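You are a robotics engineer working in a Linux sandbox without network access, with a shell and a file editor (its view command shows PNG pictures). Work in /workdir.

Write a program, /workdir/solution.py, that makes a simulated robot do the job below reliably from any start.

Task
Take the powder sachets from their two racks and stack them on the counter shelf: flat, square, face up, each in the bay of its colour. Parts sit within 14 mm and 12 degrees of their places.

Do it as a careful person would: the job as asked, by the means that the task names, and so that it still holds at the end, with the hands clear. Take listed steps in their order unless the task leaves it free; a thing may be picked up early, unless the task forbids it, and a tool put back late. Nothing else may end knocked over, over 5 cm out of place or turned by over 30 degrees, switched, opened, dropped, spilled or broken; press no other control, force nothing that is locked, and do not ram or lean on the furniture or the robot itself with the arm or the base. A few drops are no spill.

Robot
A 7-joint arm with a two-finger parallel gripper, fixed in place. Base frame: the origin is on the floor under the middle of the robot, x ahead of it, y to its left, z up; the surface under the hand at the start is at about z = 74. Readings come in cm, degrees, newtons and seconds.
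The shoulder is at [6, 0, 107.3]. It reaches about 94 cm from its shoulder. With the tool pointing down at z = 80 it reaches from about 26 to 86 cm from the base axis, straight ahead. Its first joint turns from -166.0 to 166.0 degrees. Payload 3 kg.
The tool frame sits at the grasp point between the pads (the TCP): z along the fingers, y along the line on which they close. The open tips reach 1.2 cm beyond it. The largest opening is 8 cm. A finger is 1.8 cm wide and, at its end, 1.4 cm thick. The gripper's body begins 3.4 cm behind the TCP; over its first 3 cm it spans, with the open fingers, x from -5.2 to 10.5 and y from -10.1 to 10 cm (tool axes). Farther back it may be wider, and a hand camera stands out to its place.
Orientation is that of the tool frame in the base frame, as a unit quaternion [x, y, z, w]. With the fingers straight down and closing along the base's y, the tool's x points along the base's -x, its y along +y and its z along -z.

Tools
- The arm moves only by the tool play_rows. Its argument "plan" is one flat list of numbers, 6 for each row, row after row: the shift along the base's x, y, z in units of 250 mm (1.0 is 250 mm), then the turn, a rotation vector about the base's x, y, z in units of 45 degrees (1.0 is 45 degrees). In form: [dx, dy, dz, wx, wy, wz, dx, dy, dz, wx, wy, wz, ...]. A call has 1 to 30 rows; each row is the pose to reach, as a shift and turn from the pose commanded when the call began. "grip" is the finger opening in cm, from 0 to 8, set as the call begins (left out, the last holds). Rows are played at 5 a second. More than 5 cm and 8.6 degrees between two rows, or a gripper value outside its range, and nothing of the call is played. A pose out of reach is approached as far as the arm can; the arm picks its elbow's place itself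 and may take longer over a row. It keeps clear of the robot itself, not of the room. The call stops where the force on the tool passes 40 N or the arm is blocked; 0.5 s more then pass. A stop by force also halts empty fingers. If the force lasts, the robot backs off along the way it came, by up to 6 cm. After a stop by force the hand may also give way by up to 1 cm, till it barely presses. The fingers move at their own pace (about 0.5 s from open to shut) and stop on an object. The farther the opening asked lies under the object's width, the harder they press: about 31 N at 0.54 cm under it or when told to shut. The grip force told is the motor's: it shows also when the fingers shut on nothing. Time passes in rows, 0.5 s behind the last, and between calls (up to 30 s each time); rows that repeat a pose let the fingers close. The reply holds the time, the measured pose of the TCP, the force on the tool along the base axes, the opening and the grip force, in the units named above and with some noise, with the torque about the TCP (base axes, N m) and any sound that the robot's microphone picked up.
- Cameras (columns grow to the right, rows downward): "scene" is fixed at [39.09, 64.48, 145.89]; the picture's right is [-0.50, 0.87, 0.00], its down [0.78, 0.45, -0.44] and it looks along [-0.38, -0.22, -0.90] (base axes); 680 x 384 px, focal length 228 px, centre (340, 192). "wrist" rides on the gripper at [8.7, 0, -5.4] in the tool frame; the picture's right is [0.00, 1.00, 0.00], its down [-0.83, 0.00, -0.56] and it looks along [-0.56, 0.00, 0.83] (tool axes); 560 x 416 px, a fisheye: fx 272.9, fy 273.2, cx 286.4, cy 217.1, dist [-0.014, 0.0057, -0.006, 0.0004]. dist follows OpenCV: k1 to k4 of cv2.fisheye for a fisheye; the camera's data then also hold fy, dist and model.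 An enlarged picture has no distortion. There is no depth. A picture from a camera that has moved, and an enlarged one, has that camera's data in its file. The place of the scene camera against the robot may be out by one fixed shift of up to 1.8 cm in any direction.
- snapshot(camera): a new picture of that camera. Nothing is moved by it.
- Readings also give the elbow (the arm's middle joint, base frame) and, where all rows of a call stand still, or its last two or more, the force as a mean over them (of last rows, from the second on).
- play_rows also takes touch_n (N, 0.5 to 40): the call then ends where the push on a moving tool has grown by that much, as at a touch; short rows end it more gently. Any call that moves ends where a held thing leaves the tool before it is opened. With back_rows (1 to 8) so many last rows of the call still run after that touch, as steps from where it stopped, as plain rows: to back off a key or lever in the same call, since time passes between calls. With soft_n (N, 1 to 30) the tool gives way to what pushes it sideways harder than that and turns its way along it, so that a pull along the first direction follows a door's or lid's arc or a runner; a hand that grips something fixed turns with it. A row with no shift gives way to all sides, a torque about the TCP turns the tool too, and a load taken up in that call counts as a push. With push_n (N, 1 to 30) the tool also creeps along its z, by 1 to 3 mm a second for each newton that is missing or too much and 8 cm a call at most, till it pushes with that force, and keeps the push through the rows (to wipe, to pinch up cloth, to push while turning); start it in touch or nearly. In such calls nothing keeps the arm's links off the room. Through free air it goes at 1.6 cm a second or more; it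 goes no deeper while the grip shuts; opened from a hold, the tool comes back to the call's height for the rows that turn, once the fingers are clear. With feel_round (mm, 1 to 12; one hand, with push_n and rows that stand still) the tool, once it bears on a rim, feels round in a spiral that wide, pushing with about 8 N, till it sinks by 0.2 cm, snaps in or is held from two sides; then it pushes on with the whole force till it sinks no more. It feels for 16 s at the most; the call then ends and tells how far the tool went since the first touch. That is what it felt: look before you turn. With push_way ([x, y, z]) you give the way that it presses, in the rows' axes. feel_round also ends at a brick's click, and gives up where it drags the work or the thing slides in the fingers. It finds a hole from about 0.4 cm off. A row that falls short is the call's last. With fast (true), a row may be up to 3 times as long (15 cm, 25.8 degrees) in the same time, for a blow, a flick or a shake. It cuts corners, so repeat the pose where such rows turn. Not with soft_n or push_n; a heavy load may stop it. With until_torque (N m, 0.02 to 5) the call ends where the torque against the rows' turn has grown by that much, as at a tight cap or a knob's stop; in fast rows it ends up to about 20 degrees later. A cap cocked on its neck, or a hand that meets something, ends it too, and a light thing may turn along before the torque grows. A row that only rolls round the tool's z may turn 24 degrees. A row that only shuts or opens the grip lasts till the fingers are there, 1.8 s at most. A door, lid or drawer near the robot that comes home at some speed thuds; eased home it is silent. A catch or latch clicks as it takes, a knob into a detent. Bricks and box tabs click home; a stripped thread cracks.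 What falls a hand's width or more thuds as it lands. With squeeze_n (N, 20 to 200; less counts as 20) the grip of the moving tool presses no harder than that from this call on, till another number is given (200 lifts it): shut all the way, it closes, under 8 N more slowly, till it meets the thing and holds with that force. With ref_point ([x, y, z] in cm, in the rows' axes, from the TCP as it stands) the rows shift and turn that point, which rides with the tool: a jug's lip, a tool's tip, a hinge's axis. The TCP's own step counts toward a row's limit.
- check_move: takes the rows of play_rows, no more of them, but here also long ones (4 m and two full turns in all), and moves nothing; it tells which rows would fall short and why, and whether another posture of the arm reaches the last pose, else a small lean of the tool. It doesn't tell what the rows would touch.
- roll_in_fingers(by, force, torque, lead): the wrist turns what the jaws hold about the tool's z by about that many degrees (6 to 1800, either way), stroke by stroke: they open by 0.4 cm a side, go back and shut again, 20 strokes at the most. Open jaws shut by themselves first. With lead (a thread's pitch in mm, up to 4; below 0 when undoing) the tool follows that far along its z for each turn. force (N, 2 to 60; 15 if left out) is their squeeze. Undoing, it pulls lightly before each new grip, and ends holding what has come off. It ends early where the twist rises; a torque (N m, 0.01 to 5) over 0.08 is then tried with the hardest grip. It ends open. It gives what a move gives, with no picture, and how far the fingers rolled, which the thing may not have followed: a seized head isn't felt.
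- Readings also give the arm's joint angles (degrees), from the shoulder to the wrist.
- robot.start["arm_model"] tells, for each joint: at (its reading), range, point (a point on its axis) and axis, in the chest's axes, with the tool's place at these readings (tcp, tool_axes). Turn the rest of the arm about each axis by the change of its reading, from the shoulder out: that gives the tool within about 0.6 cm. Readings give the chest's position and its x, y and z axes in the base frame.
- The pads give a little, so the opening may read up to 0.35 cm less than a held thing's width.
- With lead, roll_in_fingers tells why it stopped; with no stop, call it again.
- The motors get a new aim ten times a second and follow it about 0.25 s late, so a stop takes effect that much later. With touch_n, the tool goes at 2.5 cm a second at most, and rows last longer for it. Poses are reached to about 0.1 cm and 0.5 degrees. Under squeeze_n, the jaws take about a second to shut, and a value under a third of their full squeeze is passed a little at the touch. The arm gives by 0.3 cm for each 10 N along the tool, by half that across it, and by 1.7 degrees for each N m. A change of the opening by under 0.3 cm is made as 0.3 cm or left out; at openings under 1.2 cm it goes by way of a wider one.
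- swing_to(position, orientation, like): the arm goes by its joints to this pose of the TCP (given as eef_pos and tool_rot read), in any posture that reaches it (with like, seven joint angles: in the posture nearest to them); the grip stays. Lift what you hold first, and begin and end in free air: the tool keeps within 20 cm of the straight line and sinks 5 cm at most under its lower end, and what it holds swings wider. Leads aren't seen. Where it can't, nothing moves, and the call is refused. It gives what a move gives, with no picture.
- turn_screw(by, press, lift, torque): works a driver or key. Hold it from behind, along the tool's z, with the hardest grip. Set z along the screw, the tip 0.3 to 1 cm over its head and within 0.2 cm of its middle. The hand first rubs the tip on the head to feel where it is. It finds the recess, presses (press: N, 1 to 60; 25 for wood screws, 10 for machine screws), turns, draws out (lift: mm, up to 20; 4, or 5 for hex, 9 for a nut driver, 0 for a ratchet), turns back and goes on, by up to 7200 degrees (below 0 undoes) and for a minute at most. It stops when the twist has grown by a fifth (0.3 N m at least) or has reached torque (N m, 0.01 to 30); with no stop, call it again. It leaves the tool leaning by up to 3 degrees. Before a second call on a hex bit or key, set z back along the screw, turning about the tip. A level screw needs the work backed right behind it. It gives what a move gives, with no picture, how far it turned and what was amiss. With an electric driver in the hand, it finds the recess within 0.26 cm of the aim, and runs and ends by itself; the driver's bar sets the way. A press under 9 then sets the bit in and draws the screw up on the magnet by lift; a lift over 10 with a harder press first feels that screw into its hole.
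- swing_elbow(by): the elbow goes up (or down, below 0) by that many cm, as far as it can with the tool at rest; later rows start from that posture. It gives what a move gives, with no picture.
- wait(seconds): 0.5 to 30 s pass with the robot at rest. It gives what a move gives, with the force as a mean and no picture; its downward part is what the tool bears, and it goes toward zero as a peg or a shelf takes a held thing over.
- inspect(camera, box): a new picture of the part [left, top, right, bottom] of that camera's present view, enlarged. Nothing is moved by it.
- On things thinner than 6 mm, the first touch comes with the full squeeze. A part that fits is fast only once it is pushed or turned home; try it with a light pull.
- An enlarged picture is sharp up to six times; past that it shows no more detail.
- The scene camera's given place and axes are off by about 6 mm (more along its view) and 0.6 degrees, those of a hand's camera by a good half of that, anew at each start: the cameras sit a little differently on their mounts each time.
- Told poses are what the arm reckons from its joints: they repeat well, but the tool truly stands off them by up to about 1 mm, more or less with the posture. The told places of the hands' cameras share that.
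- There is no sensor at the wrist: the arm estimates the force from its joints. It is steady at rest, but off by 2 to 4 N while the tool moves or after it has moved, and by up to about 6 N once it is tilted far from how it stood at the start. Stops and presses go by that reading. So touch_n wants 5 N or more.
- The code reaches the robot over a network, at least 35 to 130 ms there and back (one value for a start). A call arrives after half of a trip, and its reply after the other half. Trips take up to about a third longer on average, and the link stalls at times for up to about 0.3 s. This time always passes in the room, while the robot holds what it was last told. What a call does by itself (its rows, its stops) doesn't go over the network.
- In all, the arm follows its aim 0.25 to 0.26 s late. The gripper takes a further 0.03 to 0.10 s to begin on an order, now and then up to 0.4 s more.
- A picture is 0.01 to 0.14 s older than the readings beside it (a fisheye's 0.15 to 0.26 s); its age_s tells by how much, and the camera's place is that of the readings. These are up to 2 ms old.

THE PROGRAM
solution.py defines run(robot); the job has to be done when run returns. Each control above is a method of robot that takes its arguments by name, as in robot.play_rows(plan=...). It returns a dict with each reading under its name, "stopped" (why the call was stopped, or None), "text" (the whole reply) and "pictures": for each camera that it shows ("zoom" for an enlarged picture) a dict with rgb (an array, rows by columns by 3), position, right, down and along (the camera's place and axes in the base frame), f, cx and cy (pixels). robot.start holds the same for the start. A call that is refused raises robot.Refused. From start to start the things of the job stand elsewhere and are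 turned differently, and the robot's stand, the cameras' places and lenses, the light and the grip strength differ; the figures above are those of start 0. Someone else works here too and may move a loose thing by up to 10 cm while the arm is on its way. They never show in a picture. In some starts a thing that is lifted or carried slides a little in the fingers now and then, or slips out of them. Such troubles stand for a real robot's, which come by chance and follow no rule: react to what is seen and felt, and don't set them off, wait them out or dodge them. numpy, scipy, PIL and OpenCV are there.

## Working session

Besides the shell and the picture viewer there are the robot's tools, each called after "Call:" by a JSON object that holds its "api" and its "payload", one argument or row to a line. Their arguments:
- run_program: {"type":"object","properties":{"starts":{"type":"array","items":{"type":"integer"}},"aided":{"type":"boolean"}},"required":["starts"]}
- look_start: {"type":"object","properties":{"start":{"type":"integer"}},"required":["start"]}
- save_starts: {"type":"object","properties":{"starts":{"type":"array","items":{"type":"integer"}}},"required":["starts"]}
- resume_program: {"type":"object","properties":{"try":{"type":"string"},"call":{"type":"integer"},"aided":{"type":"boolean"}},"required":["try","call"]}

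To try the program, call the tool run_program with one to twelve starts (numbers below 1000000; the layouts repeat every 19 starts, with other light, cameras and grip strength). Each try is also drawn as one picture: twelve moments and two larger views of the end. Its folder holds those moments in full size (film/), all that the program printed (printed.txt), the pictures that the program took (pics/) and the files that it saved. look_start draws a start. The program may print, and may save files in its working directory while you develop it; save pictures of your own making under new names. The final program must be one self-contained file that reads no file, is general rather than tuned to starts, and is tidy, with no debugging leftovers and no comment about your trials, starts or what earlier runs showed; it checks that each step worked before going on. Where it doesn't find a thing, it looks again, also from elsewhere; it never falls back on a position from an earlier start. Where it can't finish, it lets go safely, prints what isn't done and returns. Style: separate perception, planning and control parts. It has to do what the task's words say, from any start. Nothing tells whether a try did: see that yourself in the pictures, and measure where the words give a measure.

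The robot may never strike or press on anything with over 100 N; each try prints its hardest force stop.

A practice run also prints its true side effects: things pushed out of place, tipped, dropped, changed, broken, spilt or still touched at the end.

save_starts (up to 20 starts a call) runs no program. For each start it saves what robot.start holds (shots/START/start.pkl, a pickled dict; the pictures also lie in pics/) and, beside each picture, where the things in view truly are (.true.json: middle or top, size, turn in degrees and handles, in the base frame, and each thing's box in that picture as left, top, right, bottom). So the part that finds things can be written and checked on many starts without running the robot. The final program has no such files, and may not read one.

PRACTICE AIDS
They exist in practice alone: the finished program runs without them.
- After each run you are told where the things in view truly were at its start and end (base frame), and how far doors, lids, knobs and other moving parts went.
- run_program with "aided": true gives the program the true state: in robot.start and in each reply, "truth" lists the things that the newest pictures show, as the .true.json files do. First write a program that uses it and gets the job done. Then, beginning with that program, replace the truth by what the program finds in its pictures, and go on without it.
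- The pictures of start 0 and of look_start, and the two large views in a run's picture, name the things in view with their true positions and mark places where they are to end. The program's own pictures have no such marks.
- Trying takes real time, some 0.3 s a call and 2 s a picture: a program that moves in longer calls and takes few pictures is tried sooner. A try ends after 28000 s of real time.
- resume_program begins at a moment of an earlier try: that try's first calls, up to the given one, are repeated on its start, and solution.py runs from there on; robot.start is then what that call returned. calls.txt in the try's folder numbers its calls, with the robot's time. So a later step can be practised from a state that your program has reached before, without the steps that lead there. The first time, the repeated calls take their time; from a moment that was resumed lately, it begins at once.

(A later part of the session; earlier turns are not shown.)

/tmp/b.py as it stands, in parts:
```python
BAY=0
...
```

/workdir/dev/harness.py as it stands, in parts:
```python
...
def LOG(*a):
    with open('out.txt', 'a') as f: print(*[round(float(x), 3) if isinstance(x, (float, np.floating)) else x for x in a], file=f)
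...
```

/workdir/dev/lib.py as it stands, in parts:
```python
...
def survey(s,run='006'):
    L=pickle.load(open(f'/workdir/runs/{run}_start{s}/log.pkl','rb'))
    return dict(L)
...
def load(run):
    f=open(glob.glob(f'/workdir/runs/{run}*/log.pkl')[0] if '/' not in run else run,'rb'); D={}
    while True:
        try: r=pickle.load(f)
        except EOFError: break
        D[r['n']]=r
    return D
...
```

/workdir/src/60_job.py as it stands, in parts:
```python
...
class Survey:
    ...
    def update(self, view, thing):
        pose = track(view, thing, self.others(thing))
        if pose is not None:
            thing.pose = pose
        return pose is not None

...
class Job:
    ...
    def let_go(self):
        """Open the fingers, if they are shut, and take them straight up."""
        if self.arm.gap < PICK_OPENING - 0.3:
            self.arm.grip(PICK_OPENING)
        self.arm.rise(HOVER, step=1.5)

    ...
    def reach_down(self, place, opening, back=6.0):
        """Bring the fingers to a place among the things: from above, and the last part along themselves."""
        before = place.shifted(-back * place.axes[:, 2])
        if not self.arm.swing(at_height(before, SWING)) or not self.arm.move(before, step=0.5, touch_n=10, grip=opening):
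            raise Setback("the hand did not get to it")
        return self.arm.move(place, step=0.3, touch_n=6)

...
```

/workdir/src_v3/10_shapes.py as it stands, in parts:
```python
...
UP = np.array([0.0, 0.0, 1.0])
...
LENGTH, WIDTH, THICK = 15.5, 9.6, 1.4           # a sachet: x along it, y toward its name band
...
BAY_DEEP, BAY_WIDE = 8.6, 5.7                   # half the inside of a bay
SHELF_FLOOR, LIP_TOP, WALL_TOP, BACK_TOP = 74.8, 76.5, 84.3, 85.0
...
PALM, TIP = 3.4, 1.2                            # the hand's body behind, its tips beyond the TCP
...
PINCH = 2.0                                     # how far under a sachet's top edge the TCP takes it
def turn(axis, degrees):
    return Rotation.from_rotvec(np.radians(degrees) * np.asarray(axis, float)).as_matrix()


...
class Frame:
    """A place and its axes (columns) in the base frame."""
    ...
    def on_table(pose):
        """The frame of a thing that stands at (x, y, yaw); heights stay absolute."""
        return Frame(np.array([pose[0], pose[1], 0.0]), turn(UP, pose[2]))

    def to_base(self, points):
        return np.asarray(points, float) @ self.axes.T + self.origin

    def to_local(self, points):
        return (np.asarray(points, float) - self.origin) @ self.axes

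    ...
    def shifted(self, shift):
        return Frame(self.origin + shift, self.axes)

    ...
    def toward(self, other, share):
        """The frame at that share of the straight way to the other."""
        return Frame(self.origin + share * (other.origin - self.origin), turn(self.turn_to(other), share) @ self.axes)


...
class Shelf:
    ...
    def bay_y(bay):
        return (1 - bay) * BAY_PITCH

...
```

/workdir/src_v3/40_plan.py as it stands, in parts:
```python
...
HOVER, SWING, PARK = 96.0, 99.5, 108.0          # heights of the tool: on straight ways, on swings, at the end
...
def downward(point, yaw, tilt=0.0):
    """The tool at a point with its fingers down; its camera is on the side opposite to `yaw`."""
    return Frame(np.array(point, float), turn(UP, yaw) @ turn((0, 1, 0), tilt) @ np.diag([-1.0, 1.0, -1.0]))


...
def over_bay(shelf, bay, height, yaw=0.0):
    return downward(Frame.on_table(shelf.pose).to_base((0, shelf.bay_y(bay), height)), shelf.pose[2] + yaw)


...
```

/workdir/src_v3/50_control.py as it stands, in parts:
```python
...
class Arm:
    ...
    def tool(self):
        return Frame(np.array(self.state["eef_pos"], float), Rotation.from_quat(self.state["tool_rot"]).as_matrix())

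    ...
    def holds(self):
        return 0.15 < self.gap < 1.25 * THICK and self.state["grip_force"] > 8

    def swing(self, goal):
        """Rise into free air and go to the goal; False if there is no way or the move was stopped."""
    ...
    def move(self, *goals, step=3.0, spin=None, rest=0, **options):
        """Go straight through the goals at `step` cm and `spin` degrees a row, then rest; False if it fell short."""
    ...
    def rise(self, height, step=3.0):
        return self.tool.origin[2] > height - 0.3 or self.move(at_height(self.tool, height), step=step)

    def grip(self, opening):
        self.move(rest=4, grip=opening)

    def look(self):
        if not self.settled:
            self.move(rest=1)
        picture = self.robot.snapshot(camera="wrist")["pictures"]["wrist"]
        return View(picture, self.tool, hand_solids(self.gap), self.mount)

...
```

```bash
cd /workdir; cat dev/build.sh dev/harness.py dev/mkres.py dev/last.sh dev/y7.py dev/x5.py; cat dev/sum.sh; ls runs | tail -30
```

```text
#!/bin/sh
cd /workdir; cat src/*.py > solution.py; [ "$1" = final ] || cat dev/harness.py $1 >> solution.py; python3 -c "import solution"


# ---- development harness ----
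import pickle, time, traceback
np.set_printoptions(precision=2, suppress=True, linewidth=200)
def LOG(*a):
    with open('out.txt', 'a') as f: print(*[round(float(x), 3) if isinstance(x, (float, np.floating)) else x for x in a], file=f)
class Spy:
    KNOWN = ('time','eef_pos','tool_rot','force','torque','finger_gap','grip_force','joint angles','elbow','chest position','chest axes',"joints allow a turn about the tool's z of", 'mean force')
    def __init__(s, r):
        s.r = r; s.start = r.start; s.Refused = r.Refused; s.n = 0; s.last = r.start; s.pics = []; s.seen = []; s.job = None
        s.truth(r.start)
    def truth(s, o):
        for t in o.get('truth', []):
            c = np.array(t['centre']); key = np.r_[c, t.get('tilt', 0) / 10]
            if s.n and s.last['grip_force'] > 8 and 'sachet' in t['name'] and c[2] > 88:
                LOG('      H', s.job.arm.tool.to_local(c), t.get('tilt'), round(t['foot_top_z'][1] - t['foot_top_z'][0], 1))
            elif all(np.abs(key - k).max() > 0.35 for k in s.seen):
                s.seen.append(key)
                if s.n > 12 and (abs(c[2] - 79.3) > .15 or 'sachet' not in t['name']): LOG('      T', t['name'][-12:], t['centre'], t['yaw'], t.get('tilt'), t.get('foot_top_z'))
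    def __getattr__(s, name):
        def call(**kw):
            try: o = getattr(s.r, name)(**kw)
            except s.r.Refused as e:
                LOG('   !! REFUSED', name, e); raise
            s.n += 1
            if 'eef_pos' in o:
                s.last = o
                ex = [l[:110] for l in o['text'].split('\n') if l.split(':')[0] not in s.KNOWN and l != o['stopped']]
                if len(kw.get('plan', [])) != 6 or ex or o['stopped']:
                    LOG(f'   #{s.n}', name[:5], o['time'], o['eef_pos'], 'F', o['force'], 'g', o['finger_gap'], o['grip_force'], 'q', [round(x) for x in o['joint angles']], (o['stopped'] or '')[:70], *ex)
            else:
                p = {k: dict(v, rgb=cv2.imencode('.png', np.asarray(v['rgb'], np.uint8))[1]) for k, v in o['pictures'].items()}
                j = s.job
                rec = dict(n=s.n, pictures=p, truth=o.get('truth'), state={k: s.last[k] for k in ('eef_pos', 'tool_rot', 'finger_gap', 'time')}, mount=j.arm.mount,
                           shelf=j.shelf and dict(vars(j.shelf)), racks=[dict(pose=r.pose, slots=[x and (x.colour, x.facing) for x in r.slots]) for r in j.survey.racks])
                with open('log.pkl', 'ab') as f: pickle.dump(rec, f)
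                LOG(f'   #{s.n} pic')
                s.truth(o)
            return o
        return call
def spy_on(name, say, owner=None):
    f = getattr(owner, name) if owner else globals()[name]
    def g(*a, **k):
        r = f(*a, **k); w = say(r, *a)
        if w: LOG(name, *w)
        return r
    setattr(owner, name, g) if owner else globals().__setitem__(name, g)
spy_on('best_fit', lambda r, v, t, *a: (t, r[0], r[1], r[1] - t.pose))
spy_on('calibrate', lambda r, v, t: (t.pose, *r, len(v)))
spy_on('match_band', lambda r, v, s, b, l: (b, s.counts[b], l, *r))
spy_on('judge_slots', lambda r, R: (''.join('-' if not x else '?' if x is UNREAD else x.colour[0].upper() if x.facing < 0 else x.colour[0] for x in r), len(R)))
spy_on('posture', lambda r, k, g: ('!! NONE', g.origin) if r is None else (), Kinematics)
def sl(p): return Frame.on_table(JOB[0].shelf.pose).to_local(p).round(1)
JOB = []
spy_on('fit_stray', lambda r, m, _: (len(m), r[0], r[1].origin, *in_shelf(JOB[0].shelf, r[1]), 'up' if r[1].axes[2, 2] > 0 else 'down'))
spy_on('plan_pinch', lambda r, *a: (r.hold, r.opening, r.cost, 'z', r.path[1].axes[:, 2] @ Frame.on_table(JOB[0].shelf.pose).axes, sl(r.path[1].origin), sl(r.path[-1].origin)) if r else ('none',))
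spy_on('stack_grown', lambda r, *a: (r,))
_Setback = Setback
class Setback(_Setback):
    def __init__(s, m):
        super().__init__(m); LOG('!! SETBACK', m)
_Job, _run = Job, run
class Job(_Job):
    def __init__(s, robot):
        super().__init__(robot); robot.job = s; JOB.append(s)
    def transfer(s, rack, slot, bay):
        LOG('== transfer', rack, slot, bay, s.shelf.counts, 'drawn', rack.drawn); return super().transfer(rack, slot, bay)
    def tip_over(s, laying):
        LOG('stood', s.arm.tool.origin[2] - laying.standing().origin[2]); return super().tip_over(laying)
def run(robot):
    t = time.process_time(); spy = Spy(robot)
    _run(spy)
    LOG('cpu', time.process_time() - t)
# usage: mkres.py RUN_startS CALL body.py  -> builds solution.py that restores the survey state as of that call
exec(open('/workdir/dev/lib.py').read())
import subprocess
run,call,body=sys.argv[1],int(sys.argv[2]),sys.argv[3]
D=load(f'/workdir/runs/{run}/log.pkl'); r=D[max(n for n in D if n<=call)]
s=int(run.split('start')[1]); import os
st=pickle.load(open(f'/workdir/shots/{s if os.path.exists(f"/workdir/shots/{s}") else s%19}/start.pkl','rb'))
nxt=D[min([n for n in D if n>call] or [max(D)])]
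L=lambda x:np.asarray(x).tolist()
txt=f'''
MODEL = {dict(arm_model=st['arm_model'], **{'chest position':st['chest position']})!r}
def restore(robot):
    robot.start = dict(robot.start, **MODEL); robot.n = {call}
    job = Job(robot); job.arm.mount = np.array({L(r['mount'])})
    job.survey.shelf = Shelf(np.array({L(r['shelf']['pose'])}), {r['shelf']['colours']}, {nxt['shelf']['counts']})
    job.survey.racks = [Rack(np.array(p), 1 - 2 * i, [y and Sachet(*y) for y in sl_]) for i, (p, sl_) in enumerate({[(L(x['pose']),x['slots']) for x in nxt['racks']]})]
    return job
def T(job, tag='', cam='scene'):
    o = job.arm.robot.r.snapshot(camera=cam); F = Frame.on_table(job.shelf.pose); out = []
    job.arm.robot.n += 1
    cv2.imwrite(f't{{job.arm.robot.n}}.png', np.asarray(o['pictures'][cam]['rgb'], np.uint8)[:, :, ::-1])
    for t in o.get('truth', []):
        c = F.to_local(t['centre'])
        if abs(c[1]) < 22 and 'rack' not in t['name'] and ('sachet' in t['name'] or 'shelf' in t['name']): out.append(f"{{t['name'][-5:]}} {{c.round(2)}} y{{wrap(t['yaw']-job.shelf.pose[2]-90):.0f}} t{{t.get('tilt')}} {{t.get('foot_top_z')}}")
    LOG('TT', tag, sl(job.arm.tool.origin), 'F', (np.array(job.arm.state['force']) @ F.axes).round(1), ' | '.join(out))
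def run(robot):
    experiment(restore(Spy(robot)))
'''
open('/tmp/res_head.py','w').write(txt+open(body).read())
subprocess.run(['/workdir/dev/build.sh','/tmp/res_head.py'])
#!/bin/sh
cd /workdir; d=$(ls -d runs/*_start* | tail -1); grep -E '^TT|stopped|!!|best_fit the shelf|fit_stray|plan_' $d/out.txt | sed -E "s, stopped in row.*, STOP,; s,achet ,,g" | cut -c1-${1:-190}; cat $d/printed.txt
OPEN, BEVEL, SCOOP = 8.0, 2.3, 9.0
class Lever:
    def __init__(self, shelf, wall, y, level, span, side):
        self.corner = Frame(Frame.on_table(shelf.pose).to_base((wall, y, level)), turn(UP, shelf.pose[2]))
        self.upright, self.span, self.wall, self.level = downward(UP, shelf.pose[2] + 90 * side).axes, span, wall, level
        self.sink = 0.15 if level <= SHELF_FLOOR else -0.5
    def pad(self, x, z, lean=SCOOP, depth=0.0):
        leaning = turn(self.corner.axes[:, 1], -lean)
        point = self.corner.to_base((x - self.wall, 0, z - self.level))
        return Frame(point + leaning @ (OPEN / 2 * self.corner.axes[:, 0] + (TIP - depth) * UP), leaning @ self.upright)
    def bearing(self, slope, lean, depth, cut=0.0):
        sin = np.sin(np.radians(slope))
        return self.pad(self.wall + cut - self.span * np.cos(np.radians(slope)), self.level + self.span * sin + max(THICK / 2 - BEVEL * sin, self.sink), np.interp(slope, (7, 20, 40), (SCOOP, min(lean, 20), lean)), depth)
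    def holding(self, lean, depth, cut=0.0):
        leaning = turn(self.corner.axes[:, 1], -lean)
        return Frame(self.corner.to_base((cut - 0.3, 0, self.sink)) + (self.span - depth) * leaning @ UP, leaning @ self.upright)
    def scoop(self, lean, c0=.25, c1=.75):
        slopes = np.r_[0:16:2.5, 20:66 - lean:5]
        return [self.bearing(slope, lean, np.interp(slope + lean, (58, 75), (0.45, 2.5)), np.interp(slope, (0, 15), (c0, c1))) for slope in slopes] + [self.holding(lean, PINCH, c1 - .3)]
def true_stray(job):
    o = job.arm.robot.r.snapshot(camera='wrist'); job.arm.robot.n += 1; F = Frame.on_table(job.shelf.pose)
    c = [t for t in o['truth'] if 'sachet' in t['name'] and 'rack' not in t['name'] and abs(F.to_local(t['centre'])[1] - Shelf.bay_y(BAY)) < 5]
    t = max(c, key=lambda t: t['centre'][2])
    return F.to_local(t['centre'])
def experiment(job):
    arm, shelf = job.arm, job.shelf
    job.let_go(); F = lambda: Frame.on_table(shelf.pose)
    for lean in (20, 30):
        job.arm.swing(over_bay(shelf, BAY, SWING, 90)); job.survey.update(arm.look(), shelf)
        x, y, z = true_stray(job); LOG('TT stray', x, y, z)
        level = shelf.level(BAY)
        if shelf.counts[BAY] == 0:
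            job.reach_down(downward(F().to_base((max(x - 5.4, -6.9), Shelf.bay_y(BAY), level + TIP)), shelf.pose[2] + 90), 0.0); T(job, 'pressed')
            arm.move(arm.tool.shifted((1.5 - x) * heading(shelf.pose[2])), step=.3, rest=1); T(job, 'dragged'); arm.rise(80, step=.5); T(job, 'off')
            job.arm.swing(over_bay(shelf, BAY, SWING, 90)); job.survey.update(arm.look(), shelf)
        lever = Lever(shelf, BAY_DEEP, Shelf.bay_y(BAY), level, LENGTH, 1)
        if shelf.counts[BAY] == 0:
            way = [lever.pad(-6.7, 76.5), lever.pad(-7.33, 76.5), lever.pad(-7.1, level + .25)]
        else:
            z = max(level + .25, 76.87)
            way = [lever.pad(x - 9, z), lever.pad(-6.85, z), lever.pad(-7.0, z), lever.pad(-7.0, level + .25)]
        ok = job.reach_down(way[0], 8); T(job, f'down {ok}')
        for w in way[1:]: ok = arm.move(w, step=.3, rest=1); T(job, f'way {ok} {arm.tool.origin[2] - w.origin[2]:.2f}')
        path = lever.scoop(lean, .45, .95)
        arm.move(path[0], step=.2, rest=2); T(job, 'tight')
        for part in ([path[0].toward(path[1], .5)], path[1:2], path[2:3], path[3:4], path[4:6], path[6:8], path[8:-1], path[-1:]):
            arm.move(*part, step=.3); T(job)
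        arm.grip(0); T(job, f'gap {arm.gap}')
        if not arm.holds(): arm.rise(HOVER); continue
        arm.move(arm.tool.shifted(3 * UP), step=1); T(job, 'lifted')
        arm.move(lever.holding(lean, PINCH, .3), step=.25, touch_n=6); T(job, 'stood')
        arm.grip(8); T(job, 'open')
        back = [lever.bearing(slope, lean, np.interp(slope, (5, 10, 50), (-.5, .5, 2.2)), 0.2) for slope in np.arange(65 - lean, 4, -5)]
        for part in (back[:-4], back[-4:-1], back[-1:]):
            arm.move(*part, step=.6); T(job)
        arm.rise(HOVER); T(job, 'end')
# drops on the way, then the rescue
import random
class Arm(Arm):
    drop = None
    def carry(arm, goal):
        if not arm.drop: return super().carry(goal)
        (f, g), arm.drop = arm.drop, None; a = arm.tool
        half = a.toward(goal, .5)
        if half.axes[:,0] @ arm.kinematics.forward((arm.kinematics.posture(goal) + arm.state["joint angles"]) / 2)[0].axes[:,0] < 0: half = Frame(half.origin, turn(UP, 180) @ half.axes)
        P = lambda f: a.toward(half, 2 * f) if f < .5 else half.toward(goal, min(2 * f - 1, 1))
        arm.move(*[P(x) for x in np.linspace(0, f, 4)[1:]], step=5, spin=16, fast=True)
        LOG('DROP f', f, 'g', g, sl(arm.tool.origin), 'call', arm.robot.n)
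        arm.move(P(f + .15), P(f + .3), step=5, spin=16, fast=True, grip=g); arm.grip(2.3)
        return False
class Job(Job):
    def work(s):
        s.survey.find_shelf()
        for side in (1, -1): s.survey.find_rack(side)
        rnd = random.Random(s.arm.state['time'] + s.arm.state['eef_pos'][0])
        for bay, colour in enumerate(s.shelf.colours):
            todo = [(rack, slot) for rack in s.survey.racks for slot in reversed(rack.filled()) if rack.slots[slot].colour == colour]
            k = rnd.randrange(5)
            for rack, slot in todo[:k]: s.perform('t', s.transfer, rack, slot, bay)
            s.arm.drop = rnd.uniform(.05, 1.1), 1.7
            s.perform('d', s.transfer, *todo[k], bay)
            LOG('RESULT', colour, k, s.setbacks.get('d', 'ok'))
            if s.setbacks: break
        s.survey.racks = []
#!/bin/sh
cd /workdir; python3 dev/acc.py $1 $2
for d in runs/$1_start*; do echo "$d: $(grep judge_slots $d/out.txt | awk '{printf "%s(%s) ", $2, $3}') maxdrawn $(grep '== transfer' $d/out.txt | awk '{if($NF>m)m=$NF}END{print m+0}') stood $(grep '^stood' $d/out.txt | awk 'NR==1{a=$2;b=$2}{if($2<a)a=$2;if($2>b)b=$2}END{print a,b}') offs $(grep held_offset $d/out.txt | grep -v ' 0.0$' | tr '\n' ' ') $(tail -1 $d/out.txt)"; grep '!!' $d/out.txt | cut -c1-120 | sort | uniq -c; grep 'left the tool' $d/out.txt | cut -c1-50; done
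020_start7
020_start8
021_start19
021_start20
021_start21
021_start22
021_start23
021_start24
021_start25
021_start26
021_start27
021_start28
021_start29
021_start30
022_start0
022_start1
022_start2
022_start3
022_start4
022_start5
023_start4
024_start4
025_start4
026_start4
027_start4
028_start4
029_start4
030_start4
031_start4
032_start4
```

```bash
cd /workdir; cat > dev/y8.py <<'EOF'
def experiment(job):
    arm, shelf = job.arm, job.shelf
    job.let_go(); F = lambda: Frame.on_table(shelf.pose)
    job.arm.swing(over_bay(shelf, 1, SWING, 90)); job.survey.update(arm.look(), shelf)
    at = lambda z: downward(F().to_base((BAY_DEEP + .3, 0, z)), shelf.pose[2] + 90)
    arm.move(at(88), grip=0, rest=4); LOG('TT shut', arm.gap)
    for z in (86.4, 86.3, 86.2, 86.1, 86.0, 85.9, 85.8):
        arm.move(at(z), rest=3); LOG('TT touch', z, arm.tool.origin[2], arm.state['force'])
    arm.move(at(87), rest=1)
    for z in (86.2, 86.1, 86.0, 85.9, 85.8, 85.7, 85.6, 85.4, 85.0):
        arm.grip(2); arm.move(at(z), rest=3); arm.grip(0); arm.grip(0); LOG('TT pinch', z, arm.tool.origin[2], arm.gap, arm.state['force'])
    arm.grip(3); arm.rise(HOVER)
    o = arm.robot.r.inspect(camera='wrist', box=[180, 230, 400, 400])
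    cv2.imwrite('fing.png', np.asarray(o['pictures']['zoom']['rgb'], np.uint8)[:, :, ::-1])
EOF
python3 dev/mkres.py 022_start4 67 dev/y8.py
```

```text
(no output)
```

Call:
{"api": "resume_program", "payload": {
  "try": "022_start4",
  "call": 67,
  "aided": true
}}

```text
start 4: the program ran to its end; ended at 165 s after 51 calls; force stops 0; side effects: none; picture: runs/033_start4/film.png
truly, at the start (base frame, cm): washing powder sachet middle [35.9, 40.2, 79.3], turned -90.0 degrees; washing powder sachet middle [39.4, 39.7, 79.3], turned -90.0 degrees; washing powder sachet middle [42.8, 39.3, 79.3], turned -90.0 degrees; washing powder sachet middle [46.3, 38.9, 79.3], turned -90.0 degrees; washing powder sachet middle [49.8, 38.5, 79.3], turned -90.0 degrees; washing powder sachet middle [53.3, 38.0, 79.3], turned -90.0 degrees; washing powder sachet middle [56.7, 37.6, 79.3], turned -90.0 degrees; washing powder sachet middle [60.2, 37.2, 79.3], turned -90.0 degrees; washing powder sachet middle [63.7, 36.7, 79.3], turned -90.0 degrees; washing powder sachet middle [37.6, -25.3, 79.3], turned 0.0 degrees; washing powder sachet middle [41.0, -26.2, 79.3], turned 0.0 degrees; washing powder sachet middle [44.4, -27.1, 79.3], turned 0.0 degrees; washing powder sachet middle [47.7, -28.0, 79.3], turned 0.0 degrees; washing powder sachet middle [51.1, -28.9, 79.3], turned 0.0 degrees; washing powder sachet middle [54.5, -29.8, 79.3], turned 0.0 degrees; washing powder sachet middle [57.9, -30.7, 79.3], turned 0.0 degrees
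truly, at the end (base frame, cm): washing powder sachet middle [36.0, 40.2, 79.3], turned -6.0 degrees; washing powder sachet middle [39.5, 39.7, 79.3], turned -6.0 degrees; washing powder sachet middle [43.0, 39.3, 79.3], turned -6.0 degrees; washing powder sachet middle [46.4, 38.9, 79.3], turned -6.0 degrees; washing powder sachet middle [51.6, 16.1, 77.0], turned 95.0 degrees; washing powder sachet middle [53.4, 38.0, 79.3], turned -6.0 degrees; washing powder sachet middle [52.3, 15.5, 75.5], turned -89.0 degrees; washing powder sachet middle [60.3, 37.2, 79.3], turned -6.0 degrees; washing powder sachet middle [63.8, 36.7, 79.3], turned -6.0 degrees; washing powder sachet middle [37.6, -25.3, 79.3], turned 0.0 degrees; washing powder sachet middle [41.0, -26.2, 79.3], turned 0.0 degrees; washing powder sachet middle [44.4, -27.1, 79.3], turned 0.0 degrees; washing powder sachet middle [47.7, -28.0, 79.3], turned 0.0 degrees; washing powder sachet middle [51.1, -28.9, 79.3], turned 0.0 degrees; washing powder sachet middle [54.5, -29.8, 79.3], turned 0.0 degrees; washing powder sachet middle [57.9, -30.7, 79.3], turned 0.0 degrees
```

```bash
cd /workdir; dev/last.sh
```

```text
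best_fit the shelf 0.86 [51.86  4.04  0.02] [-0.02 -0.02  0.07]
TT shut 0.0
TT touch 86.4 86.36 [0.2, -0.6, 0.6]
TT touch 86.3 86.28 [0.3, 1.6, 2.0]
TT touch 86.2 86.28 [-0.1, 1.6, 3.9]
TT touch 86.1 86.27 [-1.8, 0.0, 8.7]
TT touch 86.0 86.27 [-0.5, 0.2, 12.7]
TT touch 85.9 86.26 [-4.4, -0.9, 21.5]
TT touch 85.8 86.26 [-5.9, -0.6, 28.6]
TT pinch 86.2 85.55 0.58 [2.0, -0.4, 1.5]
TT pinch 86.1 86.13 0.58 [-1.5, -2.0, 1.3]
TT pinch 86.0 85.99 0.58 [-1.9, 0.0, 1.8]
TT pinch 85.9 85.89 0.58 [0.5, -2.6, 2.6]
TT pinch 85.8 85.8 0.58 [-0.3, -0.7, 1.2]
TT pinch 85.7 85.69 0.58 [1.3, -0.6, 2.5]
TT pinch 85.6 85.64 0.58 [2.3, -0.3, 3.4]
TT pinch 85.4 85.36 0.58 [-1.1, -1.2, 1.5]
TT pinch 85.0 85.07 0.58 [-0.7, -0.7, 0.9]
```

```bash
cd /workdir; grep -E '^TT|stopped|!!' runs/032_start4/out.txt | sed -E "s,achet ,,g" | cut -c1-230 | head -40; echo; cat dev/y4.py
```

```text
TT stray -0.546 12.023 77.0
TT down True [-5.7 12.1 78.7] F [ 1.  -0.5  1.2] [-0.55 12.02 77.  ] y4 t180 [76.2, 77.7] | [ 0.25 11.42 75.5 ] y-179 t0 [74.8, 76.2]
TT way True 0.04 [-3.1 12.  78.7] F [-0.1 -0.5  1.2] [ 0.85 11.52 77.  ] y0 t180 [76.2, 77.7] | [ 0.35 11.42 75.5 ] y-179 t0 [74.8, 76.2]
TT way True -0.07 [-3.3 12.  78.6] F [-1.  -1.8  0.1] [ 0.85 11.52 77.  ] y0 t180 [76.2, 77.7] | [ 0.35 11.42 75.5 ] y-179 t0 [74.8, 76.2]
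TT way True 0.04 [-3.2 12.  78.4] F [ 0.4 -0.3  0.8] [ 0.85 11.52 77.  ] y0 t180 [76.2, 77.7] | [ 0.35 11.42 75.5 ] y-179 t0 [74.8, 76.2]
TT tight [-2.7 12.  78.4] F [-2.2 -0.5  0.6] [ 1.15 11.52 77.  ] y-1 t180 [76.2, 77.7] | [ 0.65 11.42 75.5 ] y-180 t0 [74.8, 76.2]
TT  [-2.6 12.  78.6] F [-2.2 -0.7  0.5] [ 1.25 11.52 77.  ] y-1 t180 [76.2, 77.7] | [ 0.65 11.42 75.5 ] y-180 t0 [74.8, 76.2]
TT  [-2.5 12.  78.9] F [-2.1  1.3 -0.5] [ 1.35 11.42 77.  ] y-1 t180 [76.2, 77.7] | [ 0.65 11.42 75.5 ] y-180 t0 [74.8, 76.2]
TT  [-2.3 12.  79.5] F [-0.3 -0.4  0.8] [ 1.25 11.42 77.  ] y-1 t180 [76.2, 77.7] | [ 0.75 11.42 75.5 ] y-180 t0 [74.8, 76.2]
TT  [-2.2 12.  80. ] F [ 0.6 -1.8  0.2] [ 1.15 11.42 77.  ] y-1 t180 [76.2, 77.7] | [ 0.75 11.42 75.5 ] y-180 t0 [74.8, 76.2]
TT  [-1.9 12.  81.5] F [-0.3 -1.  -0.4] [ 1.15 11.42 77.  ] y-1 t180 [76.2, 77.7] | [ 0.75 11.42 75.5 ] y-180 t0 [74.8, 76.2]
TT  [-1.5 12.  83.6] F [-1.4 -0.8  1.6] [ 1.15 11.42 77.  ] y-1 t180 [76.2, 77.7] | [ 0.75 11.42 75.5 ] y-180 t0 [74.8, 76.2]
TT  [ 2.4 12.  87.9] F [-0.1 -0.7  0.6] [ 1.15 11.42 77.  ] y-1 t180 [76.2, 77.7] | [ 0.75 11.42 75.5 ] y-180 t0 [74.8, 76.2]
TT  [ 4.3 12.  88.5] F [-1.4 -1.1  0.7] [ 1.15 11.42 77.  ] y-1 t180 [76.2, 77.7] | [ 0.75 11.42 75.5 ] y-180 t0 [74.8, 76.2]
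TT gap 0.0 [ 4.3 12.1 88.5] F [-1.2 -0.7  0.6] [ 1.15 11.42 77.  ] y-1 t180 [76.2, 77.7] | [ 0.75 11.42 75.5 ] y-180 t0 [74.8, 76.2]
TT stray 0.579 11.455 77.0
TT down True [-4.7 12.  78.7] F [-0.6  0.8  0.3] [ 0.58 11.45 77.  ] y-0 t180 [76.2, 77.7] | [ 0.18 11.45 75.5 ] y-179 t0 [74.8, 76.2]
TT way True -0.05 [-3.1 12.  78.6] F [-1.7  0.2  2.7] [ 0.88 11.46 77.  ] y-0 t180 [76.2, 77.7] | [ 0.28 11.45 75.5 ] y-179 t0 [74.8, 76.2]
TT way True 0.07 [-3.2 11.9 78.8] F [-0.4 -0.5  1.3] [ 0.78 11.46 77.  ] y-0 t180 [76.2, 77.7] | [ 0.28 11.45 75.5 ] y-179 t0 [74.8, 76.2]
TT way True -0.04 [-3.3 12.  78.3] F [-0.1  0.2  1.4] [ 0.78 11.46 76.9 ] y-0 t180 [76.2, 77.7] | [ 0.28 11.45 75.5 ] y-179 t0 [74.8, 76.2]
TT tight [-2.7 12.  78.3] F [-1.8 -1.3  0.7] [ 1.18 11.36 77.  ] y-1 t180 [76.2, 77.7] | [ 0.58 11.35 75.5 ] y180 t0 [74.8, 76.2]
TT  [-2.6 12.  78.6] F [-1.5 -0.6  0.4] [ 1.28 11.37 77.  ] y-1 t180 [76.2, 77.7] | [ 0.58 11.45 75.5 ] y180 t0 [74.8, 76.2]
TT  [-2.5 12.1 78.8] F [-1.3 -1.4  0.7] [ 1.38 11.47 77.  ] y-1 t180 [76.2, 77.7] | [ 0.68 11.36 75.5 ] y180 t0 [74.8, 76.2]
TT  [-2.4 12.  79.5] F [ 0.  -0.7  1.9] [ 1.38 11.47 77.  ] y-1 t180 [76.2, 77.7] | [ 0.78 11.36 75.5 ] y180 t0 [74.8, 76.2]
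TT  [-2.2 12.  80.1] F [-0.9 -1.4  1.2] [ 1.38 11.47 77.  ] y-1 t180 [76.2, 77.7] | [ 0.78 11.36 75.5 ] y180 t0 [74.8, 76.2]
TT  [-2.  11.9 81.4] F [-1.8 -0.3  0.4] [ 1.38 11.47 77.  ] y-1 t180 [76.2, 77.7] | [ 0.78 11.36 75.5 ] y180 t0 [74.8, 76.2]
TT  [-1.6 12.1 83.6] F [-1.  -1.3  0.8] [ 1.38 11.47 77.  ] y-1 t180 [76.2, 77.7] | [ 0.78 11.36 75.5 ] y180 t0 [74.8, 76.2]
TT  [ 0.5 12.  86.4] F [-0.6 -0.3  1.5] [ 1.38 11.47 77.  ] y-1 t180 [76.2, 77.7] | [ 0.78 11.36 75.5 ] y180 t0 [74.8, 76.2]
TT  [ 2.2 12.  87.4] F [-1.  -0.7  0. ] [ 1.38 11.47 77.  ] y-1 t180 [76.2, 77.7] | [ 0.78 11.36 75.5 ] y180 t0 [74.8, 76.2]
TT gap 0.0 [ 2.2 12.  87.4] F [-0.9 -0.6 -0.1] [ 1.38 11.47 77.  ] y-1 t180 [76.2, 77.7] | [ 0.78 11.36 75.5 ] y180 t0 [74.8, 76.2]

def true_stray(job):
    o = job.arm.robot.r.snapshot(camera='wrist'); job.arm.robot.n += 1; F = Frame.on_table(job.shelf.pose)
    c = [t for t in o['truth'] if 'sachet' in t['name'] and 'rack' not in t['name'] and abs(F.to_local(t['centre'])[1]) < 21]
    t = max(c, key=lambda t: t['centre'][2]); LOG('TT', t)
    return Frame(np.array(t['centre']), turn(UP, t['yaw'] + 90))
def pad_tool(shelf, edge, beta, opening, side=1):
    F = Frame.on_table(shelf.pose)
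    axes = turn(F.axes[:, 1], -beta) @ downward((0, 0, 0), shelf.pose[2] - 90 * side).axes
    up = axes[:, 1] * np.sign(axes[:, 1] @ F.axes[:, 0])
    return Frame(F.to_base(edge) + opening / 2 * up - TIP * axes[:, 2], axes)
def raising(shelf, y, wall, level, span, tip, s0, rate0, rate1, top, beta, opening):
    path = []
    for a in np.r_[0:12:3, 12:top + .1:6]:
        angle = np.radians(a); arc = span * angle
        s = s0 + rate0 * min(arc, 2.5) + rate1 * (np.clip(arc, 2.5, span * np.radians(50)) - 2.5)
        r = span - 0.25 * np.clip((a - 35) / 25, 0, 1)
        x = wall + s - r * np.cos(angle) - (THICK - tip) * np.sin(angle)
        z = level + r * np.sin(angle) + tip * np.cos(angle)
        path.append(pad_tool(shelf, (x, y, z), beta, opening))
    return path

def experiment(job):
    arm, shelf = job.arm, job.shelf
    job.let_go()
    for kind, rate in (('pad', .25), ('back', .25)):
        job.arm.swing(over_bay(shelf, 0, SWING)); job.survey.update(arm.look(), shelf)
        stray = true_stray(job)
        (x, y, z), _, _ = in_shelf(shelf, stray)
        LOG('TT ------', kind, rate)
        if x < 0.6:
            o, p = plan_from_bay(shelf, 0, stray); job.reach_down(p[0], o); arm.move(p[1], step=.5); arm.rise(90)
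        op = 4 if kind == 'pad' else 2.3
        P = lambda dx, dz: pad_tool(shelf, (BAY_DEEP - LENGTH + dx, y, shelf.level(0) + .6 + dz), 20, 4) if kind == 'pad' else downward(Frame.on_table(shelf.pose).to_base((BAY_DEEP - LENGTH + dx - 2.55, y, shelf.level(0) + .3 + dz + TIP)), shelf.pose[2] + 90)
        job.reach_down(P(-.4, 0), op); T(job, 'down')
        arm.move(P(.3, 0), step=.3); T(job, 'push')
        for k in range(1, 9):
            arm.move(P(.3 + rate * .4 * k, .4 * k), step=.3); T(job, k); LOG('TT      ', Frame.on_table(shelf.pose).to_local(arm.tool.origin) - Frame.on_table(shelf.pose).to_local(P(.3 + rate * .4 * k, .4 * k).origin))
        arm.move(arm.tool.shifted(-2 * heading(shelf.pose[2]) - 2 * UP), step=.5)
        arm.rise(HOVER); T(job, 'end')
```

View /workdir/start0/pics/000_scene.png

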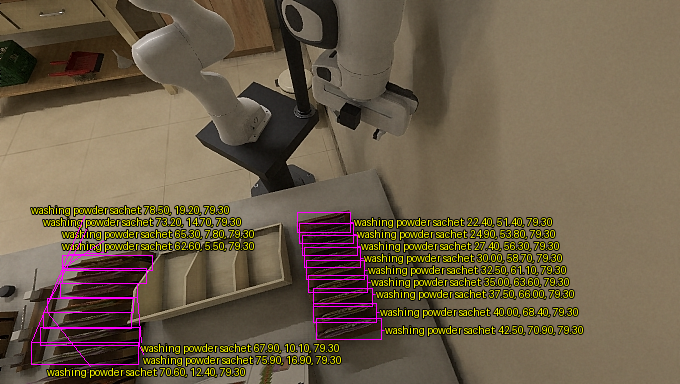

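```bash
cd /workdir; cat dev/falls.py; cat dev/lib.py; python3 - <<'EOF'
import json,glob
for s in range(19):
    f=glob.glob(f'/workdir/shots/{s}/**/*scene*.true.json',recursive=True)+glob.glob(f'/workdir/shots/{s}/*scene*.true.json')
    T=json.load(open(f[0]))
    T=T if isinstance(T,list) else T.get('things',T)
    print(s,[(t['name'][:14],t.get('centre'),t.get('yaw')) for t in T if 'sachet' not in t['name'] or 'rack' in t['name'] or 'shelf' in t['name']][:6])
EOF
```

```text
exec(open('/workdir/dev/lib.py').read())
import re,os
for d in sorted(glob.glob('/workdir/runs/0*_start*')):
    if not os.path.exists(d+'/out.txt') or d.split('/')[-1][:3]<sys.argv[1]: continue
    L=open(d+'/out.txt').read().split('\n'); F=None; cur=''; nt=0; ev=[]
    for i,l in enumerate(L):
        if l.startswith('calibrate'):
            p=[float(x) for x in re.search(r'\[(.*?)\]',l).group(1).split()]; F=Frame.on_table(p)
        if l.startswith('== transfer'): cur=l[16:].split(' drawn')[0]; nt+=1
        m=re.match(r'\s+#(\d+) (\w+) (\S+) \[(.*?)\] F .* g (\S+) (\S+) q',l)
        if m:
            g,f=float(m.group(5)),float(m.group(6)); held=0.5<g<1.6 and f>8
            if i and globals().get('was') and g<0.3:
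                c=F.to_local(eval('['+m.group(4)+']'))
                if c[2]>92 or abs(c[1])<19: ev.append(f'#{m.group(1)} {m.group(2)} {cur} at {c.round(0)}')
                else: ev.append('lift')
            was=held
    print(d.split('/')[-1],nt,'; '.join(ev))
import glob,pickle,sys,time,json
exec(''.join(open(f).read() for f in sorted(glob.glob('/workdir/src/*.py'))))
np.set_printoptions(precision=2,suppress=True,linewidth=200)
def survey(s,run='006'):
    L=pickle.load(open(f'/workdir/runs/{run}_start{s}/log.pkl','rb'))
    return dict(L)
def true_racks(s):
    t=json.load(open(f'/workdir/shots/{s%19}/pics/000_scene.true.json'))['things']
    c=np.array([x['centre'] for x in t]); out=[]
    for g in (c[:9],c[9:]):
        k=np.arange(len(g))-4; A=np.polyfit(k,g[:,:2],1)
        out.append(np.array([A[1,0],A[1,1],np.degrees(np.arctan2(A[0,1],A[0,0]))]))
    return out
def draw(view,things,sc=2):
    im=cv2.resize((255*(view.rgb[:,:,::-1]/255)**.75).astype(np.uint8),None,fx=sc,fy=sc,interpolation=cv2.INTER_CUBIC)
    for t in things:
        p=Frame.on_table(t.pose).to_base(t.edges()[0]); p=p[view.sees(p,things)]
        for u in view.project(p): cv2.circle(im,tuple(np.rint((u+.5)*sc-.5).astype(int)),1,(255,255,0),-1)
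    return im
def mont(ims,cols,out='/tmp/a.png',sc=1):
    h=max(i.shape[0] for i in ims); w=max(i.shape[1] for i in ims)
    rows=(len(ims)+cols-1)//cols
    M=np.zeros((rows*h,cols*w,3),np.uint8)
    for k,i in enumerate(ims):
        if i.ndim==2: i=np.dstack([i]*3)
        M[k//cols*h:k//cols*h+i.shape[0],k%cols*w:k%cols*w+i.shape[1]]=i
    cv2.imwrite(out,cv2.resize(M,None,fx=sc,fy=sc,interpolation=cv2.INTER_AREA) if sc!=1 else M)
def mkview(D,n,mount=np.zeros(6),gap=8):
    st=D['start']; f=lambda p:Frame(np.array(p['position'],float),np.array([p['right'],p['down'],p['along']],float).T)
    c0=f(st['pictures']['wrist']); T0=Frame(np.array(st['eef_pos']),Rotation.from_quat(st['tool_rot']).as_matrix())
    c=f(D[n]['pictures']['wrist'])
    tool=Frame(c.to_base(c0.to_local(T0.origin)),c.axes@c0.axes.T@T0.axes)
    return View(D[n]['pictures']['wrist'],tool,hand_solids(gap),mount)

def scatter(x,y,cols,size=400,rad=2):
    im=np.full((size,size,3),255,np.uint8); x=np.asarray(x);y=np.asarray(y)
    x0,x1,y0,y1=x.min(),x.max(),y.min(),y.max()
    f=lambda a,b:(int(35+(a-x0)/(x1-x0)*(size-45)),int(size-20-(b-y0)/(y1-y0)*(size-30)))
    for t in np.linspace(0,1,5):
        a=x0+t*(x1-x0); b=y0+t*(y1-y0)
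        cv2.putText(im,f'{a:.2f}',(f(a,y0)[0]-15,size-4),0,.35,(0,0,0),1); cv2.putText(im,f'{b:.2f}',(0,f(x0,b)[1]+4),0,.35,(0,0,0),1)
    for a,b,c,r in zip(x,y,cols,np.broadcast_to(rad,x.shape)): cv2.circle(im,f(a,b),int(r),c,-1)
    return im
BGR=[(0,140,255),(200,0,160),(0,170,0),(90,90,90)]

def load(run):
    f=open(glob.glob(f'/workdir/runs/{run}*/log.pkl')[0] if '/' not in run else run,'rb'); D={}
    while True:
        try: r=pickle.load(f)
        except EOFError: break
        D[r['n']]=r
    return D
def pic(r,cam=None):
    p=r['pictures'][cam or list(r['pictures'])[0]]; return dict(p,rgb=cv2.imdecode(p['rgb'],1))
def rview(r):
    s=r['state']; v=View(pic(r),Frame(np.array(s['eef_pos']),Rotation.from_quat(s['tool_rot']).as_matrix()),hand_solids(s['finger_gap']),r['mount'])
    sh=r['shelf'] and Shelf(**r['shelf'])
    racks=[Rack(x['pose'],1-2*i,[y and Sachet(*y) for y in x['slots']]) for i,x in enumerate(r['racks'])]
    return v,sh,racks
def bgr(r,g=.75): return (255*(pic(r)['rgb'][:,:,::-1]/255)**g).astype(np.uint8)

def true_rack(r,rack):
    F=Frame.on_table(rack.pose); P=[];K=[]
    for t in r['truth']:
        c=F.to_local(t['centre'])
        if 'rack' in t['name'] and np.hypot(*c[:2])<3: return np.array([*t['centre'][:2],rack.pose[2]+wrap(2*(t['yaw']+90-rack.pose[2]))/2])
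        if 'powder' in t['name'] and abs(c[2]-79.3)<.15 and abs(c[1])<3 and abs(c[0])<16 and t['tilt']>80: P.append(t['centre'][:2]);K.append(round(c[0]/3.5))
    if len(K)<3: return None
    A=np.polyfit(K,np.array(P),1); return np.array([A[1,0],A[1,1],np.degrees(np.arctan2(A[0,1],A[0,0]))])
0 []
1 []
2 []
3 []
4 []
5 []
6 []
7 []
8 []
9 []
10 []
11 []
12 []
13 []
14 []
15 []
16 []
17 []
18 []
```

```bash
cd /workdir; python3 dev/falls.py 012 2>&1 | awk 'NF>2' | grep -v '^02[2-9]\|^03' | cut -c1-260; python3 dev/falls.py 012 | grep -v '^02[2-9]\|^03' | awk '{n++; t+=$2} END{print n, t}'
sed -e 's/SCOOP = 8.0, 2.3, 9.0/SCOOP = 8.0, 2.3, 15.0/' -e 's/level + .25)\]/level + LOW)]/' -e 's/max(THICK \/ 2 - BEVEL \* sin, self.sink)/max(THICK \/ 2 - BEVEL * sin, self.sink)/' dev/y7.py > dev/y9.py; grep -n 'level + .25\|LOW' dev/y9.py
```

```text
013_start11 18 lift
013_start9 13 #158 swing right rack 3 0 [4, 0, 0] at [  4. -12. 100.]
015_start0 18 #210 play_ left rack 8 1 [6, 0, 0] at [-0. -2. 85.]
015_start12 18 #135 swing right rack 3 0 [4, 0, 0] at [  8.  -2. 100.]; lift
015_start9 13 #68 play_ left rack 6 0 [0, 0, 0] at [ 0. 10. 94.]
018_start1 11 #80 swing left rack 6 0 [0, 0, 0] at [ -5. -18.  95.]; #136 swing left rack 0 0 [0, 0, 0] at [ -4. -19.  95.]; #180 swing right rack 8 0 [0, 0, 0] at [ -5. -22. 103.]
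018_start18 3 #106 swing left rack 4 0 [0, 0, 0] at [ -4. -16.  90.]; #159 swing right rack 8 0 [0, 0, 0] at [ -4. -17.  91.]
020_start2 3 lift
021_start20 18 lift
021_start21 18 #114 play_ right rack 8 0 [3, 0, 0] at [-0. 10. 96.]
021_start23 18 #103 play_ right rack 8 0 [3, 0, 0] at [ 1.  8. 96.]; #142 play_ right rack 3 0 [3, 0, 0] at [-1. -0. 96.]
021_start28 18 #184 play_ left rack 8 1 [6, 0, 0] at [ 0. -2. 86.]; lift; lift
021_start29 18 lift
43 535
38:            way = [lever.pad(-6.7, 76.5), lever.pad(-7.33, 76.5), lever.pad(-7.1, level + LOW)]
40:            z = max(level + .25, 76.87)
41:            way = [lever.pad(x - 9, z), lever.pad(-6.85, z), lever.pad(-7.0, z), lever.pad(-7.0, level + LOW)]
```

```bash
cd /workdir; cat > dev/y9.py <<'EOF'
OPEN, BEVEL = 8.0, 2.3
class Lever:
    def __init__(self, shelf, wall, y, level, span, side, first):
        self.corner = Frame(Frame.on_table(shelf.pose).to_base((wall, y, level)), turn(UP, shelf.pose[2]))
        self.upright, self.span, self.wall, self.level = downward(UP, shelf.pose[2] + 90 * side).axes, span, wall, level
        self.sink = 0.15 if level <= SHELF_FLOOR else -0.5
        self.first = first
    def pad(self, x, z, lean=None, depth=0.0):
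        leaning = turn(self.corner.axes[:, 1], -(lean or self.first))
        point = self.corner.to_base((x - self.wall, 0, z - self.level))
        return Frame(point + leaning @ (OPEN / 2 * self.corner.axes[:, 0] + (TIP - depth) * UP), leaning @ self.upright)
    def bearing(self, slope, lean, depth, cut=0.0):
        sin = np.sin(np.radians(slope))
        return self.pad(self.wall + cut - self.span * np.cos(np.radians(slope)), self.level + self.span * sin + max(THICK / 2 - BEVEL * sin, self.sink), np.interp(slope, (7, 20, 40), (self.first, min(lean, 20), lean)), depth)
    def holding(self, lean, depth, cut=0.0):
        leaning = turn(self.corner.axes[:, 1], -lean)
        return Frame(self.corner.to_base((cut - 0.3, 0, self.sink)) + (self.span - depth) * leaning @ UP, leaning @ self.upright)
    def scoop(self, lean, c0=.25, c1=.75, d0=.45):
        slopes = np.r_[0:16:2.5, 20:66 - lean:5]
        return [self.bearing(slope, lean, np.interp(slope + lean, (58, 75), (d0, 2.5)), np.interp(slope, (0, 15), (c0, c1))) for slope in slopes] + [self.holding(lean, PINCH, c1 - .3)]
def true_stray(job):
    o = job.arm.robot.r.snapshot(camera='wrist'); job.arm.robot.n += 1; F = Frame.on_table(job.shelf.pose)
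    c = [t for t in o['truth'] if 'sachet' in t['name'] and 'rack' not in t['name'] and abs(F.to_local(t['centre'])[1] - Shelf.bay_y(BAY)) < 5]
    t = max(c, key=lambda t: t['centre'][2])
    return F.to_local(t['centre'])
def experiment(job):
    arm, shelf = job.arm, job.shelf
    job.let_go(); F = lambda: Frame.on_table(shelf.pose)
    for lean in (20,):
        job.arm.swing(over_bay(shelf, BAY, SWING, 90)); job.survey.update(arm.look(), shelf)
        x, y, z = true_stray(job); LOG('TT stray', x, y, z)
        level = shelf.level(BAY)
        lever = Lever(shelf, BAY_DEEP, Shelf.bay_y(BAY), level, LENGTH, 1, 15)
        z = max(level + .25, 76.87)
        way = [lever.pad(x - 9, z), lever.pad(-6.85, z), lever.pad(-7.0, z), lever.pad(-6.8, level + .0)]
        ok = job.reach_down(way[0], 8); T(job, f'down {ok}')
        for w in way[1:]: ok = arm.move(w, step=.3, rest=1); T(job, f'way {ok} {arm.tool.origin[2] - w.origin[2]:.2f}')
        path = lever.scoop(lean, .3, .8, .7)
        arm.move(path[0], step=.2, rest=2); T(job, 'tight')
        for part in ([path[0].toward(path[1], .5)], path[1:2], path[2:3], path[3:4], path[4:6], path[6:8], path[8:-1], path[-1:]):
            arm.move(*part, step=.3); T(job)
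        arm.grip(0); T(job, f'gap {arm.gap}')
        if not arm.holds(): arm.rise(HOVER); continue
        arm.move(arm.tool.shifted(3 * UP), step=1); T(job, 'lifted')
        arm.move(lever.holding(lean, PINCH, .3), step=.25, touch_n=6); T(job, 'stood')
        arm.grip(8); T(job, 'open')
        back = [lever.bearing(slope, lean, np.interp(slope, (5, 10, 50), (-.5, .5, 2.2)), 0.2) for slope in np.arange(65 - lean, 4, -5)]
        for part in (back[:-4], back[-4:-1], back[-1:]):
            arm.move(*part, step=.6); T(job)
        arm.rise(HOVER); T(job, 'end')
EOF
(echo BAY=0; cat dev/y9.py) > /tmp/b.py; python3 dev/mkres.py 022_start4 67 /tmp/b.py
```

```text
(no output)
```

Call:
{"api": "resume_program", "payload": {
  "try": "022_start4",
  "call": 67,
  "aided": true
}}

```text
start 4: the program ran to its end; ended at 135 s after 35 calls; force stops 1, the hardest at 43 N; side effects: none; picture: runs/034_start4/film.png
truly, at the start (base frame, cm): washing powder sachet middle [35.9, 40.2, 79.3], turned -90.0 degrees; washing powder sachet middle [39.4, 39.7, 79.3], turned -90.0 degrees; washing powder sachet middle [42.8, 39.3, 79.3], turned -90.0 degrees; washing powder sachet middle [46.3, 38.9, 79.3], turned -90.0 degrees; washing powder sachet middle [49.8, 38.5, 79.3], turned -90.0 degrees; washing powder sachet middle [53.3, 38.0, 79.3], turned -90.0 degrees; washing powder sachet middle [56.7, 37.6, 79.3], turned -90.0 degrees; washing powder sachet middle [60.2, 37.2, 79.3], turned -90.0 degrees; washing powder sachet middle [63.7, 36.7, 79.3], turned -90.0 degrees; washing powder sachet middle [37.6, -25.3, 79.3], turned 0.0 degrees; washing powder sachet middle [41.0, -26.2, 79.3], turned 0.0 degrees; washing powder sachet middle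 [44.4, -27.1, 79.3], turned 0.0 degrees; washing powder sachet middle [47.7, -28.0, 79.3], turned 0.0 degrees; washing powder sachet middle [51.1, -28.9, 79.3], turned 0.0 degrees; washing powder sachet middle [54.5, -29.8, 79.3], turned 0.0 degrees; washing powder sachet middle [57.9, -30.7, 79.3], turned 0.0 degrees
truly, at the end (base frame, cm): washing powder sachet middle [36.0, 40.2, 79.3], turned -6.0 degrees; washing powder sachet middle [39.5, 39.7, 79.3], turned -6.0 degrees; washing powder sachet middle [43.0, 39.3, 79.3], turned -6.0 degrees; washing powder sachet middle [46.4, 38.9, 79.3], turned -6.0 degrees; washing powder sachet middle [54.4, 15.4, 77.0], turned 90.0 degrees; washing powder sachet middle [53.4, 38.0, 79.3], turned -6.0 degrees; washing powder sachet middle [54.8, 14.8, 75.5], turned -94.0 degrees; washing powder sachet middle [60.3, 37.2, 79.3], turned -6.0 degrees; washing powder sachet middle [63.8, 36.7, 79.3], turned -6.0 degrees; washing powder sachet middle [37.6, -25.3, 79.3], turned 0.0 degrees; washing powder sachet middle [41.0, -26.2, 79.3], turned 0.0 degrees; washing powder sachet middle [44.4, -27.1, 79.3], turned 0.0 degrees; washing powder sachet middle [47.7, -28.0, 79.3], turned 0.0 degrees; washing powder sachet middle [51.1, -28.9, 79.3], turned 0.0 degrees; washing powder sachet middle [54.5, -29.8, 79.3], turned 0.0 degrees; washing powder sachet middle [57.9, -30.7, 79.3], turned 0.0 degrees
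```

```bash
cd /workdir; dev/last.sh
```

```text
best_fit the shelf 0.871 [51.87  4.08  0.01] [-0.    0.02  0.06]
TT stray -0.569 12.017 77.0
TT down True [-6. 12. 79.] F [-1.6 -1.2  1.6] [-0.57 12.02 77.  ] y4 t180 [76.2, 77.7] | [ 0.23 11.42 75.5 ] y-179 t0 [74.8, 76.2]
TT way True 0.03 [-3.5 12.  79.1] F [-5.2 -0.4  5.2] [ 0.83 11.82 77.  ] y2 t180 [76.2, 77.7] | [ 1.63 11.22 75.5 ] y179 t0 [74.8, 76.2]
TT way True 0.03 [-3.4 12.  79.1] F [-3.8 -0.8  6. ] [ 0.93 11.82 77.  ] y2 t180 [76.2, 77.7] | [ 1.73 11.22 75.5 ] y179 t0 [74.8, 76.2]
TT way False 0.49 [-3.5 12.  78.9] F [ 4.5  4.7 33.5] [ 0.93 11.82 77.  ] y2 t180 [76.2, 77.7] | [ 1.73 11.22 75.5 ] y179 t0 [74.8, 76.2]
   #82 play_ 115.9 [48.12, 16.1, 78.92] F [-3.1, -1.1, 10.2] g 7.77 0.1 q [11, 21, 1, 145, -66, 3, -12] STOP
TT tight [-3.7 12.  78.9] F [-3.1 -1.1 10.2] [ 0.73 11.72 77.  ] y2 t180 [76.2, 77.7] | [ 1.43 11.22 75.5 ] y179 t0 [74.8, 76.2]
TT  [-3. 12. 79.] F [-4.9  1.7 20.1] [ 1.43 11.62 77.  ] y1 t180 [76.2, 77.7] | [ 2.13 11.02 75.5 ] y178 t0 [74.8, 76.2]
TT  [-3.  12.1 79. ] F [-10.3   2.4  22.4] [ 1.43 11.62 77.  ] y1 t180 [76.2, 77.7] | [ 2.13 11.02 75.5 ] y178 t0 [74.8, 76.2]
TT  [-1.9 11.9 79.4] F [ 0.2 -0.4  1.8] [ 2.53 11.32 77.  ] y-0 t180 [76.2, 77.7] | [ 2.93 10.72 75.5 ] y176 t0 [74.8, 76.2]
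TT  [-2.5 12.  80.2] F [-1.6  0.1  0. ] [ 2.53 11.32 77.  ] y-0 t180 [76.2, 77.7] | [ 2.93 10.72 75.5 ] y176 t0 [74.8, 76.2]
TT  [-2.2 12.  81.4] F [-0.5 -0.5 -0.1] [ 2.53 11.32 77.  ] y-0 t180 [76.2, 77.7] | [ 2.93 10.72 75.5 ] y176 t0 [74.8, 76.2]
TT  [-1.6 12.  83.3] F [-1.3  1.2  2.3] [ 2.53 11.32 77.  ] y-0 t180 [76.2, 77.7] | [ 2.93 10.72 75.5 ] y176 t0 [74.8, 76.2]
TT  [ 2.3 11.9 87.8] F [-1.3 -0.3  0.8] [ 2.53 11.32 77.  ] y-0 t180 [76.2, 77.7] | [ 2.93 10.72 75.5 ] y176 t0 [74.8, 76.2]
TT  [ 4.2 12.1 88.4] F [-1.9 -0.8  1.1] [ 2.53 11.32 77.  ] y-0 t180 [76.2, 77.7] | [ 2.93 10.72 75.5 ] y176 t0 [74.8, 76.2]
TT gap 0.0 [ 4.2 12.1 88.4] F [-2.  -0.9  1.2] [ 2.53 11.32 77.  ] y-0 t180 [76.2, 77.7] | [ 2.93 10.72 75.5 ] y176 t0 [74.8, 76.2]
```

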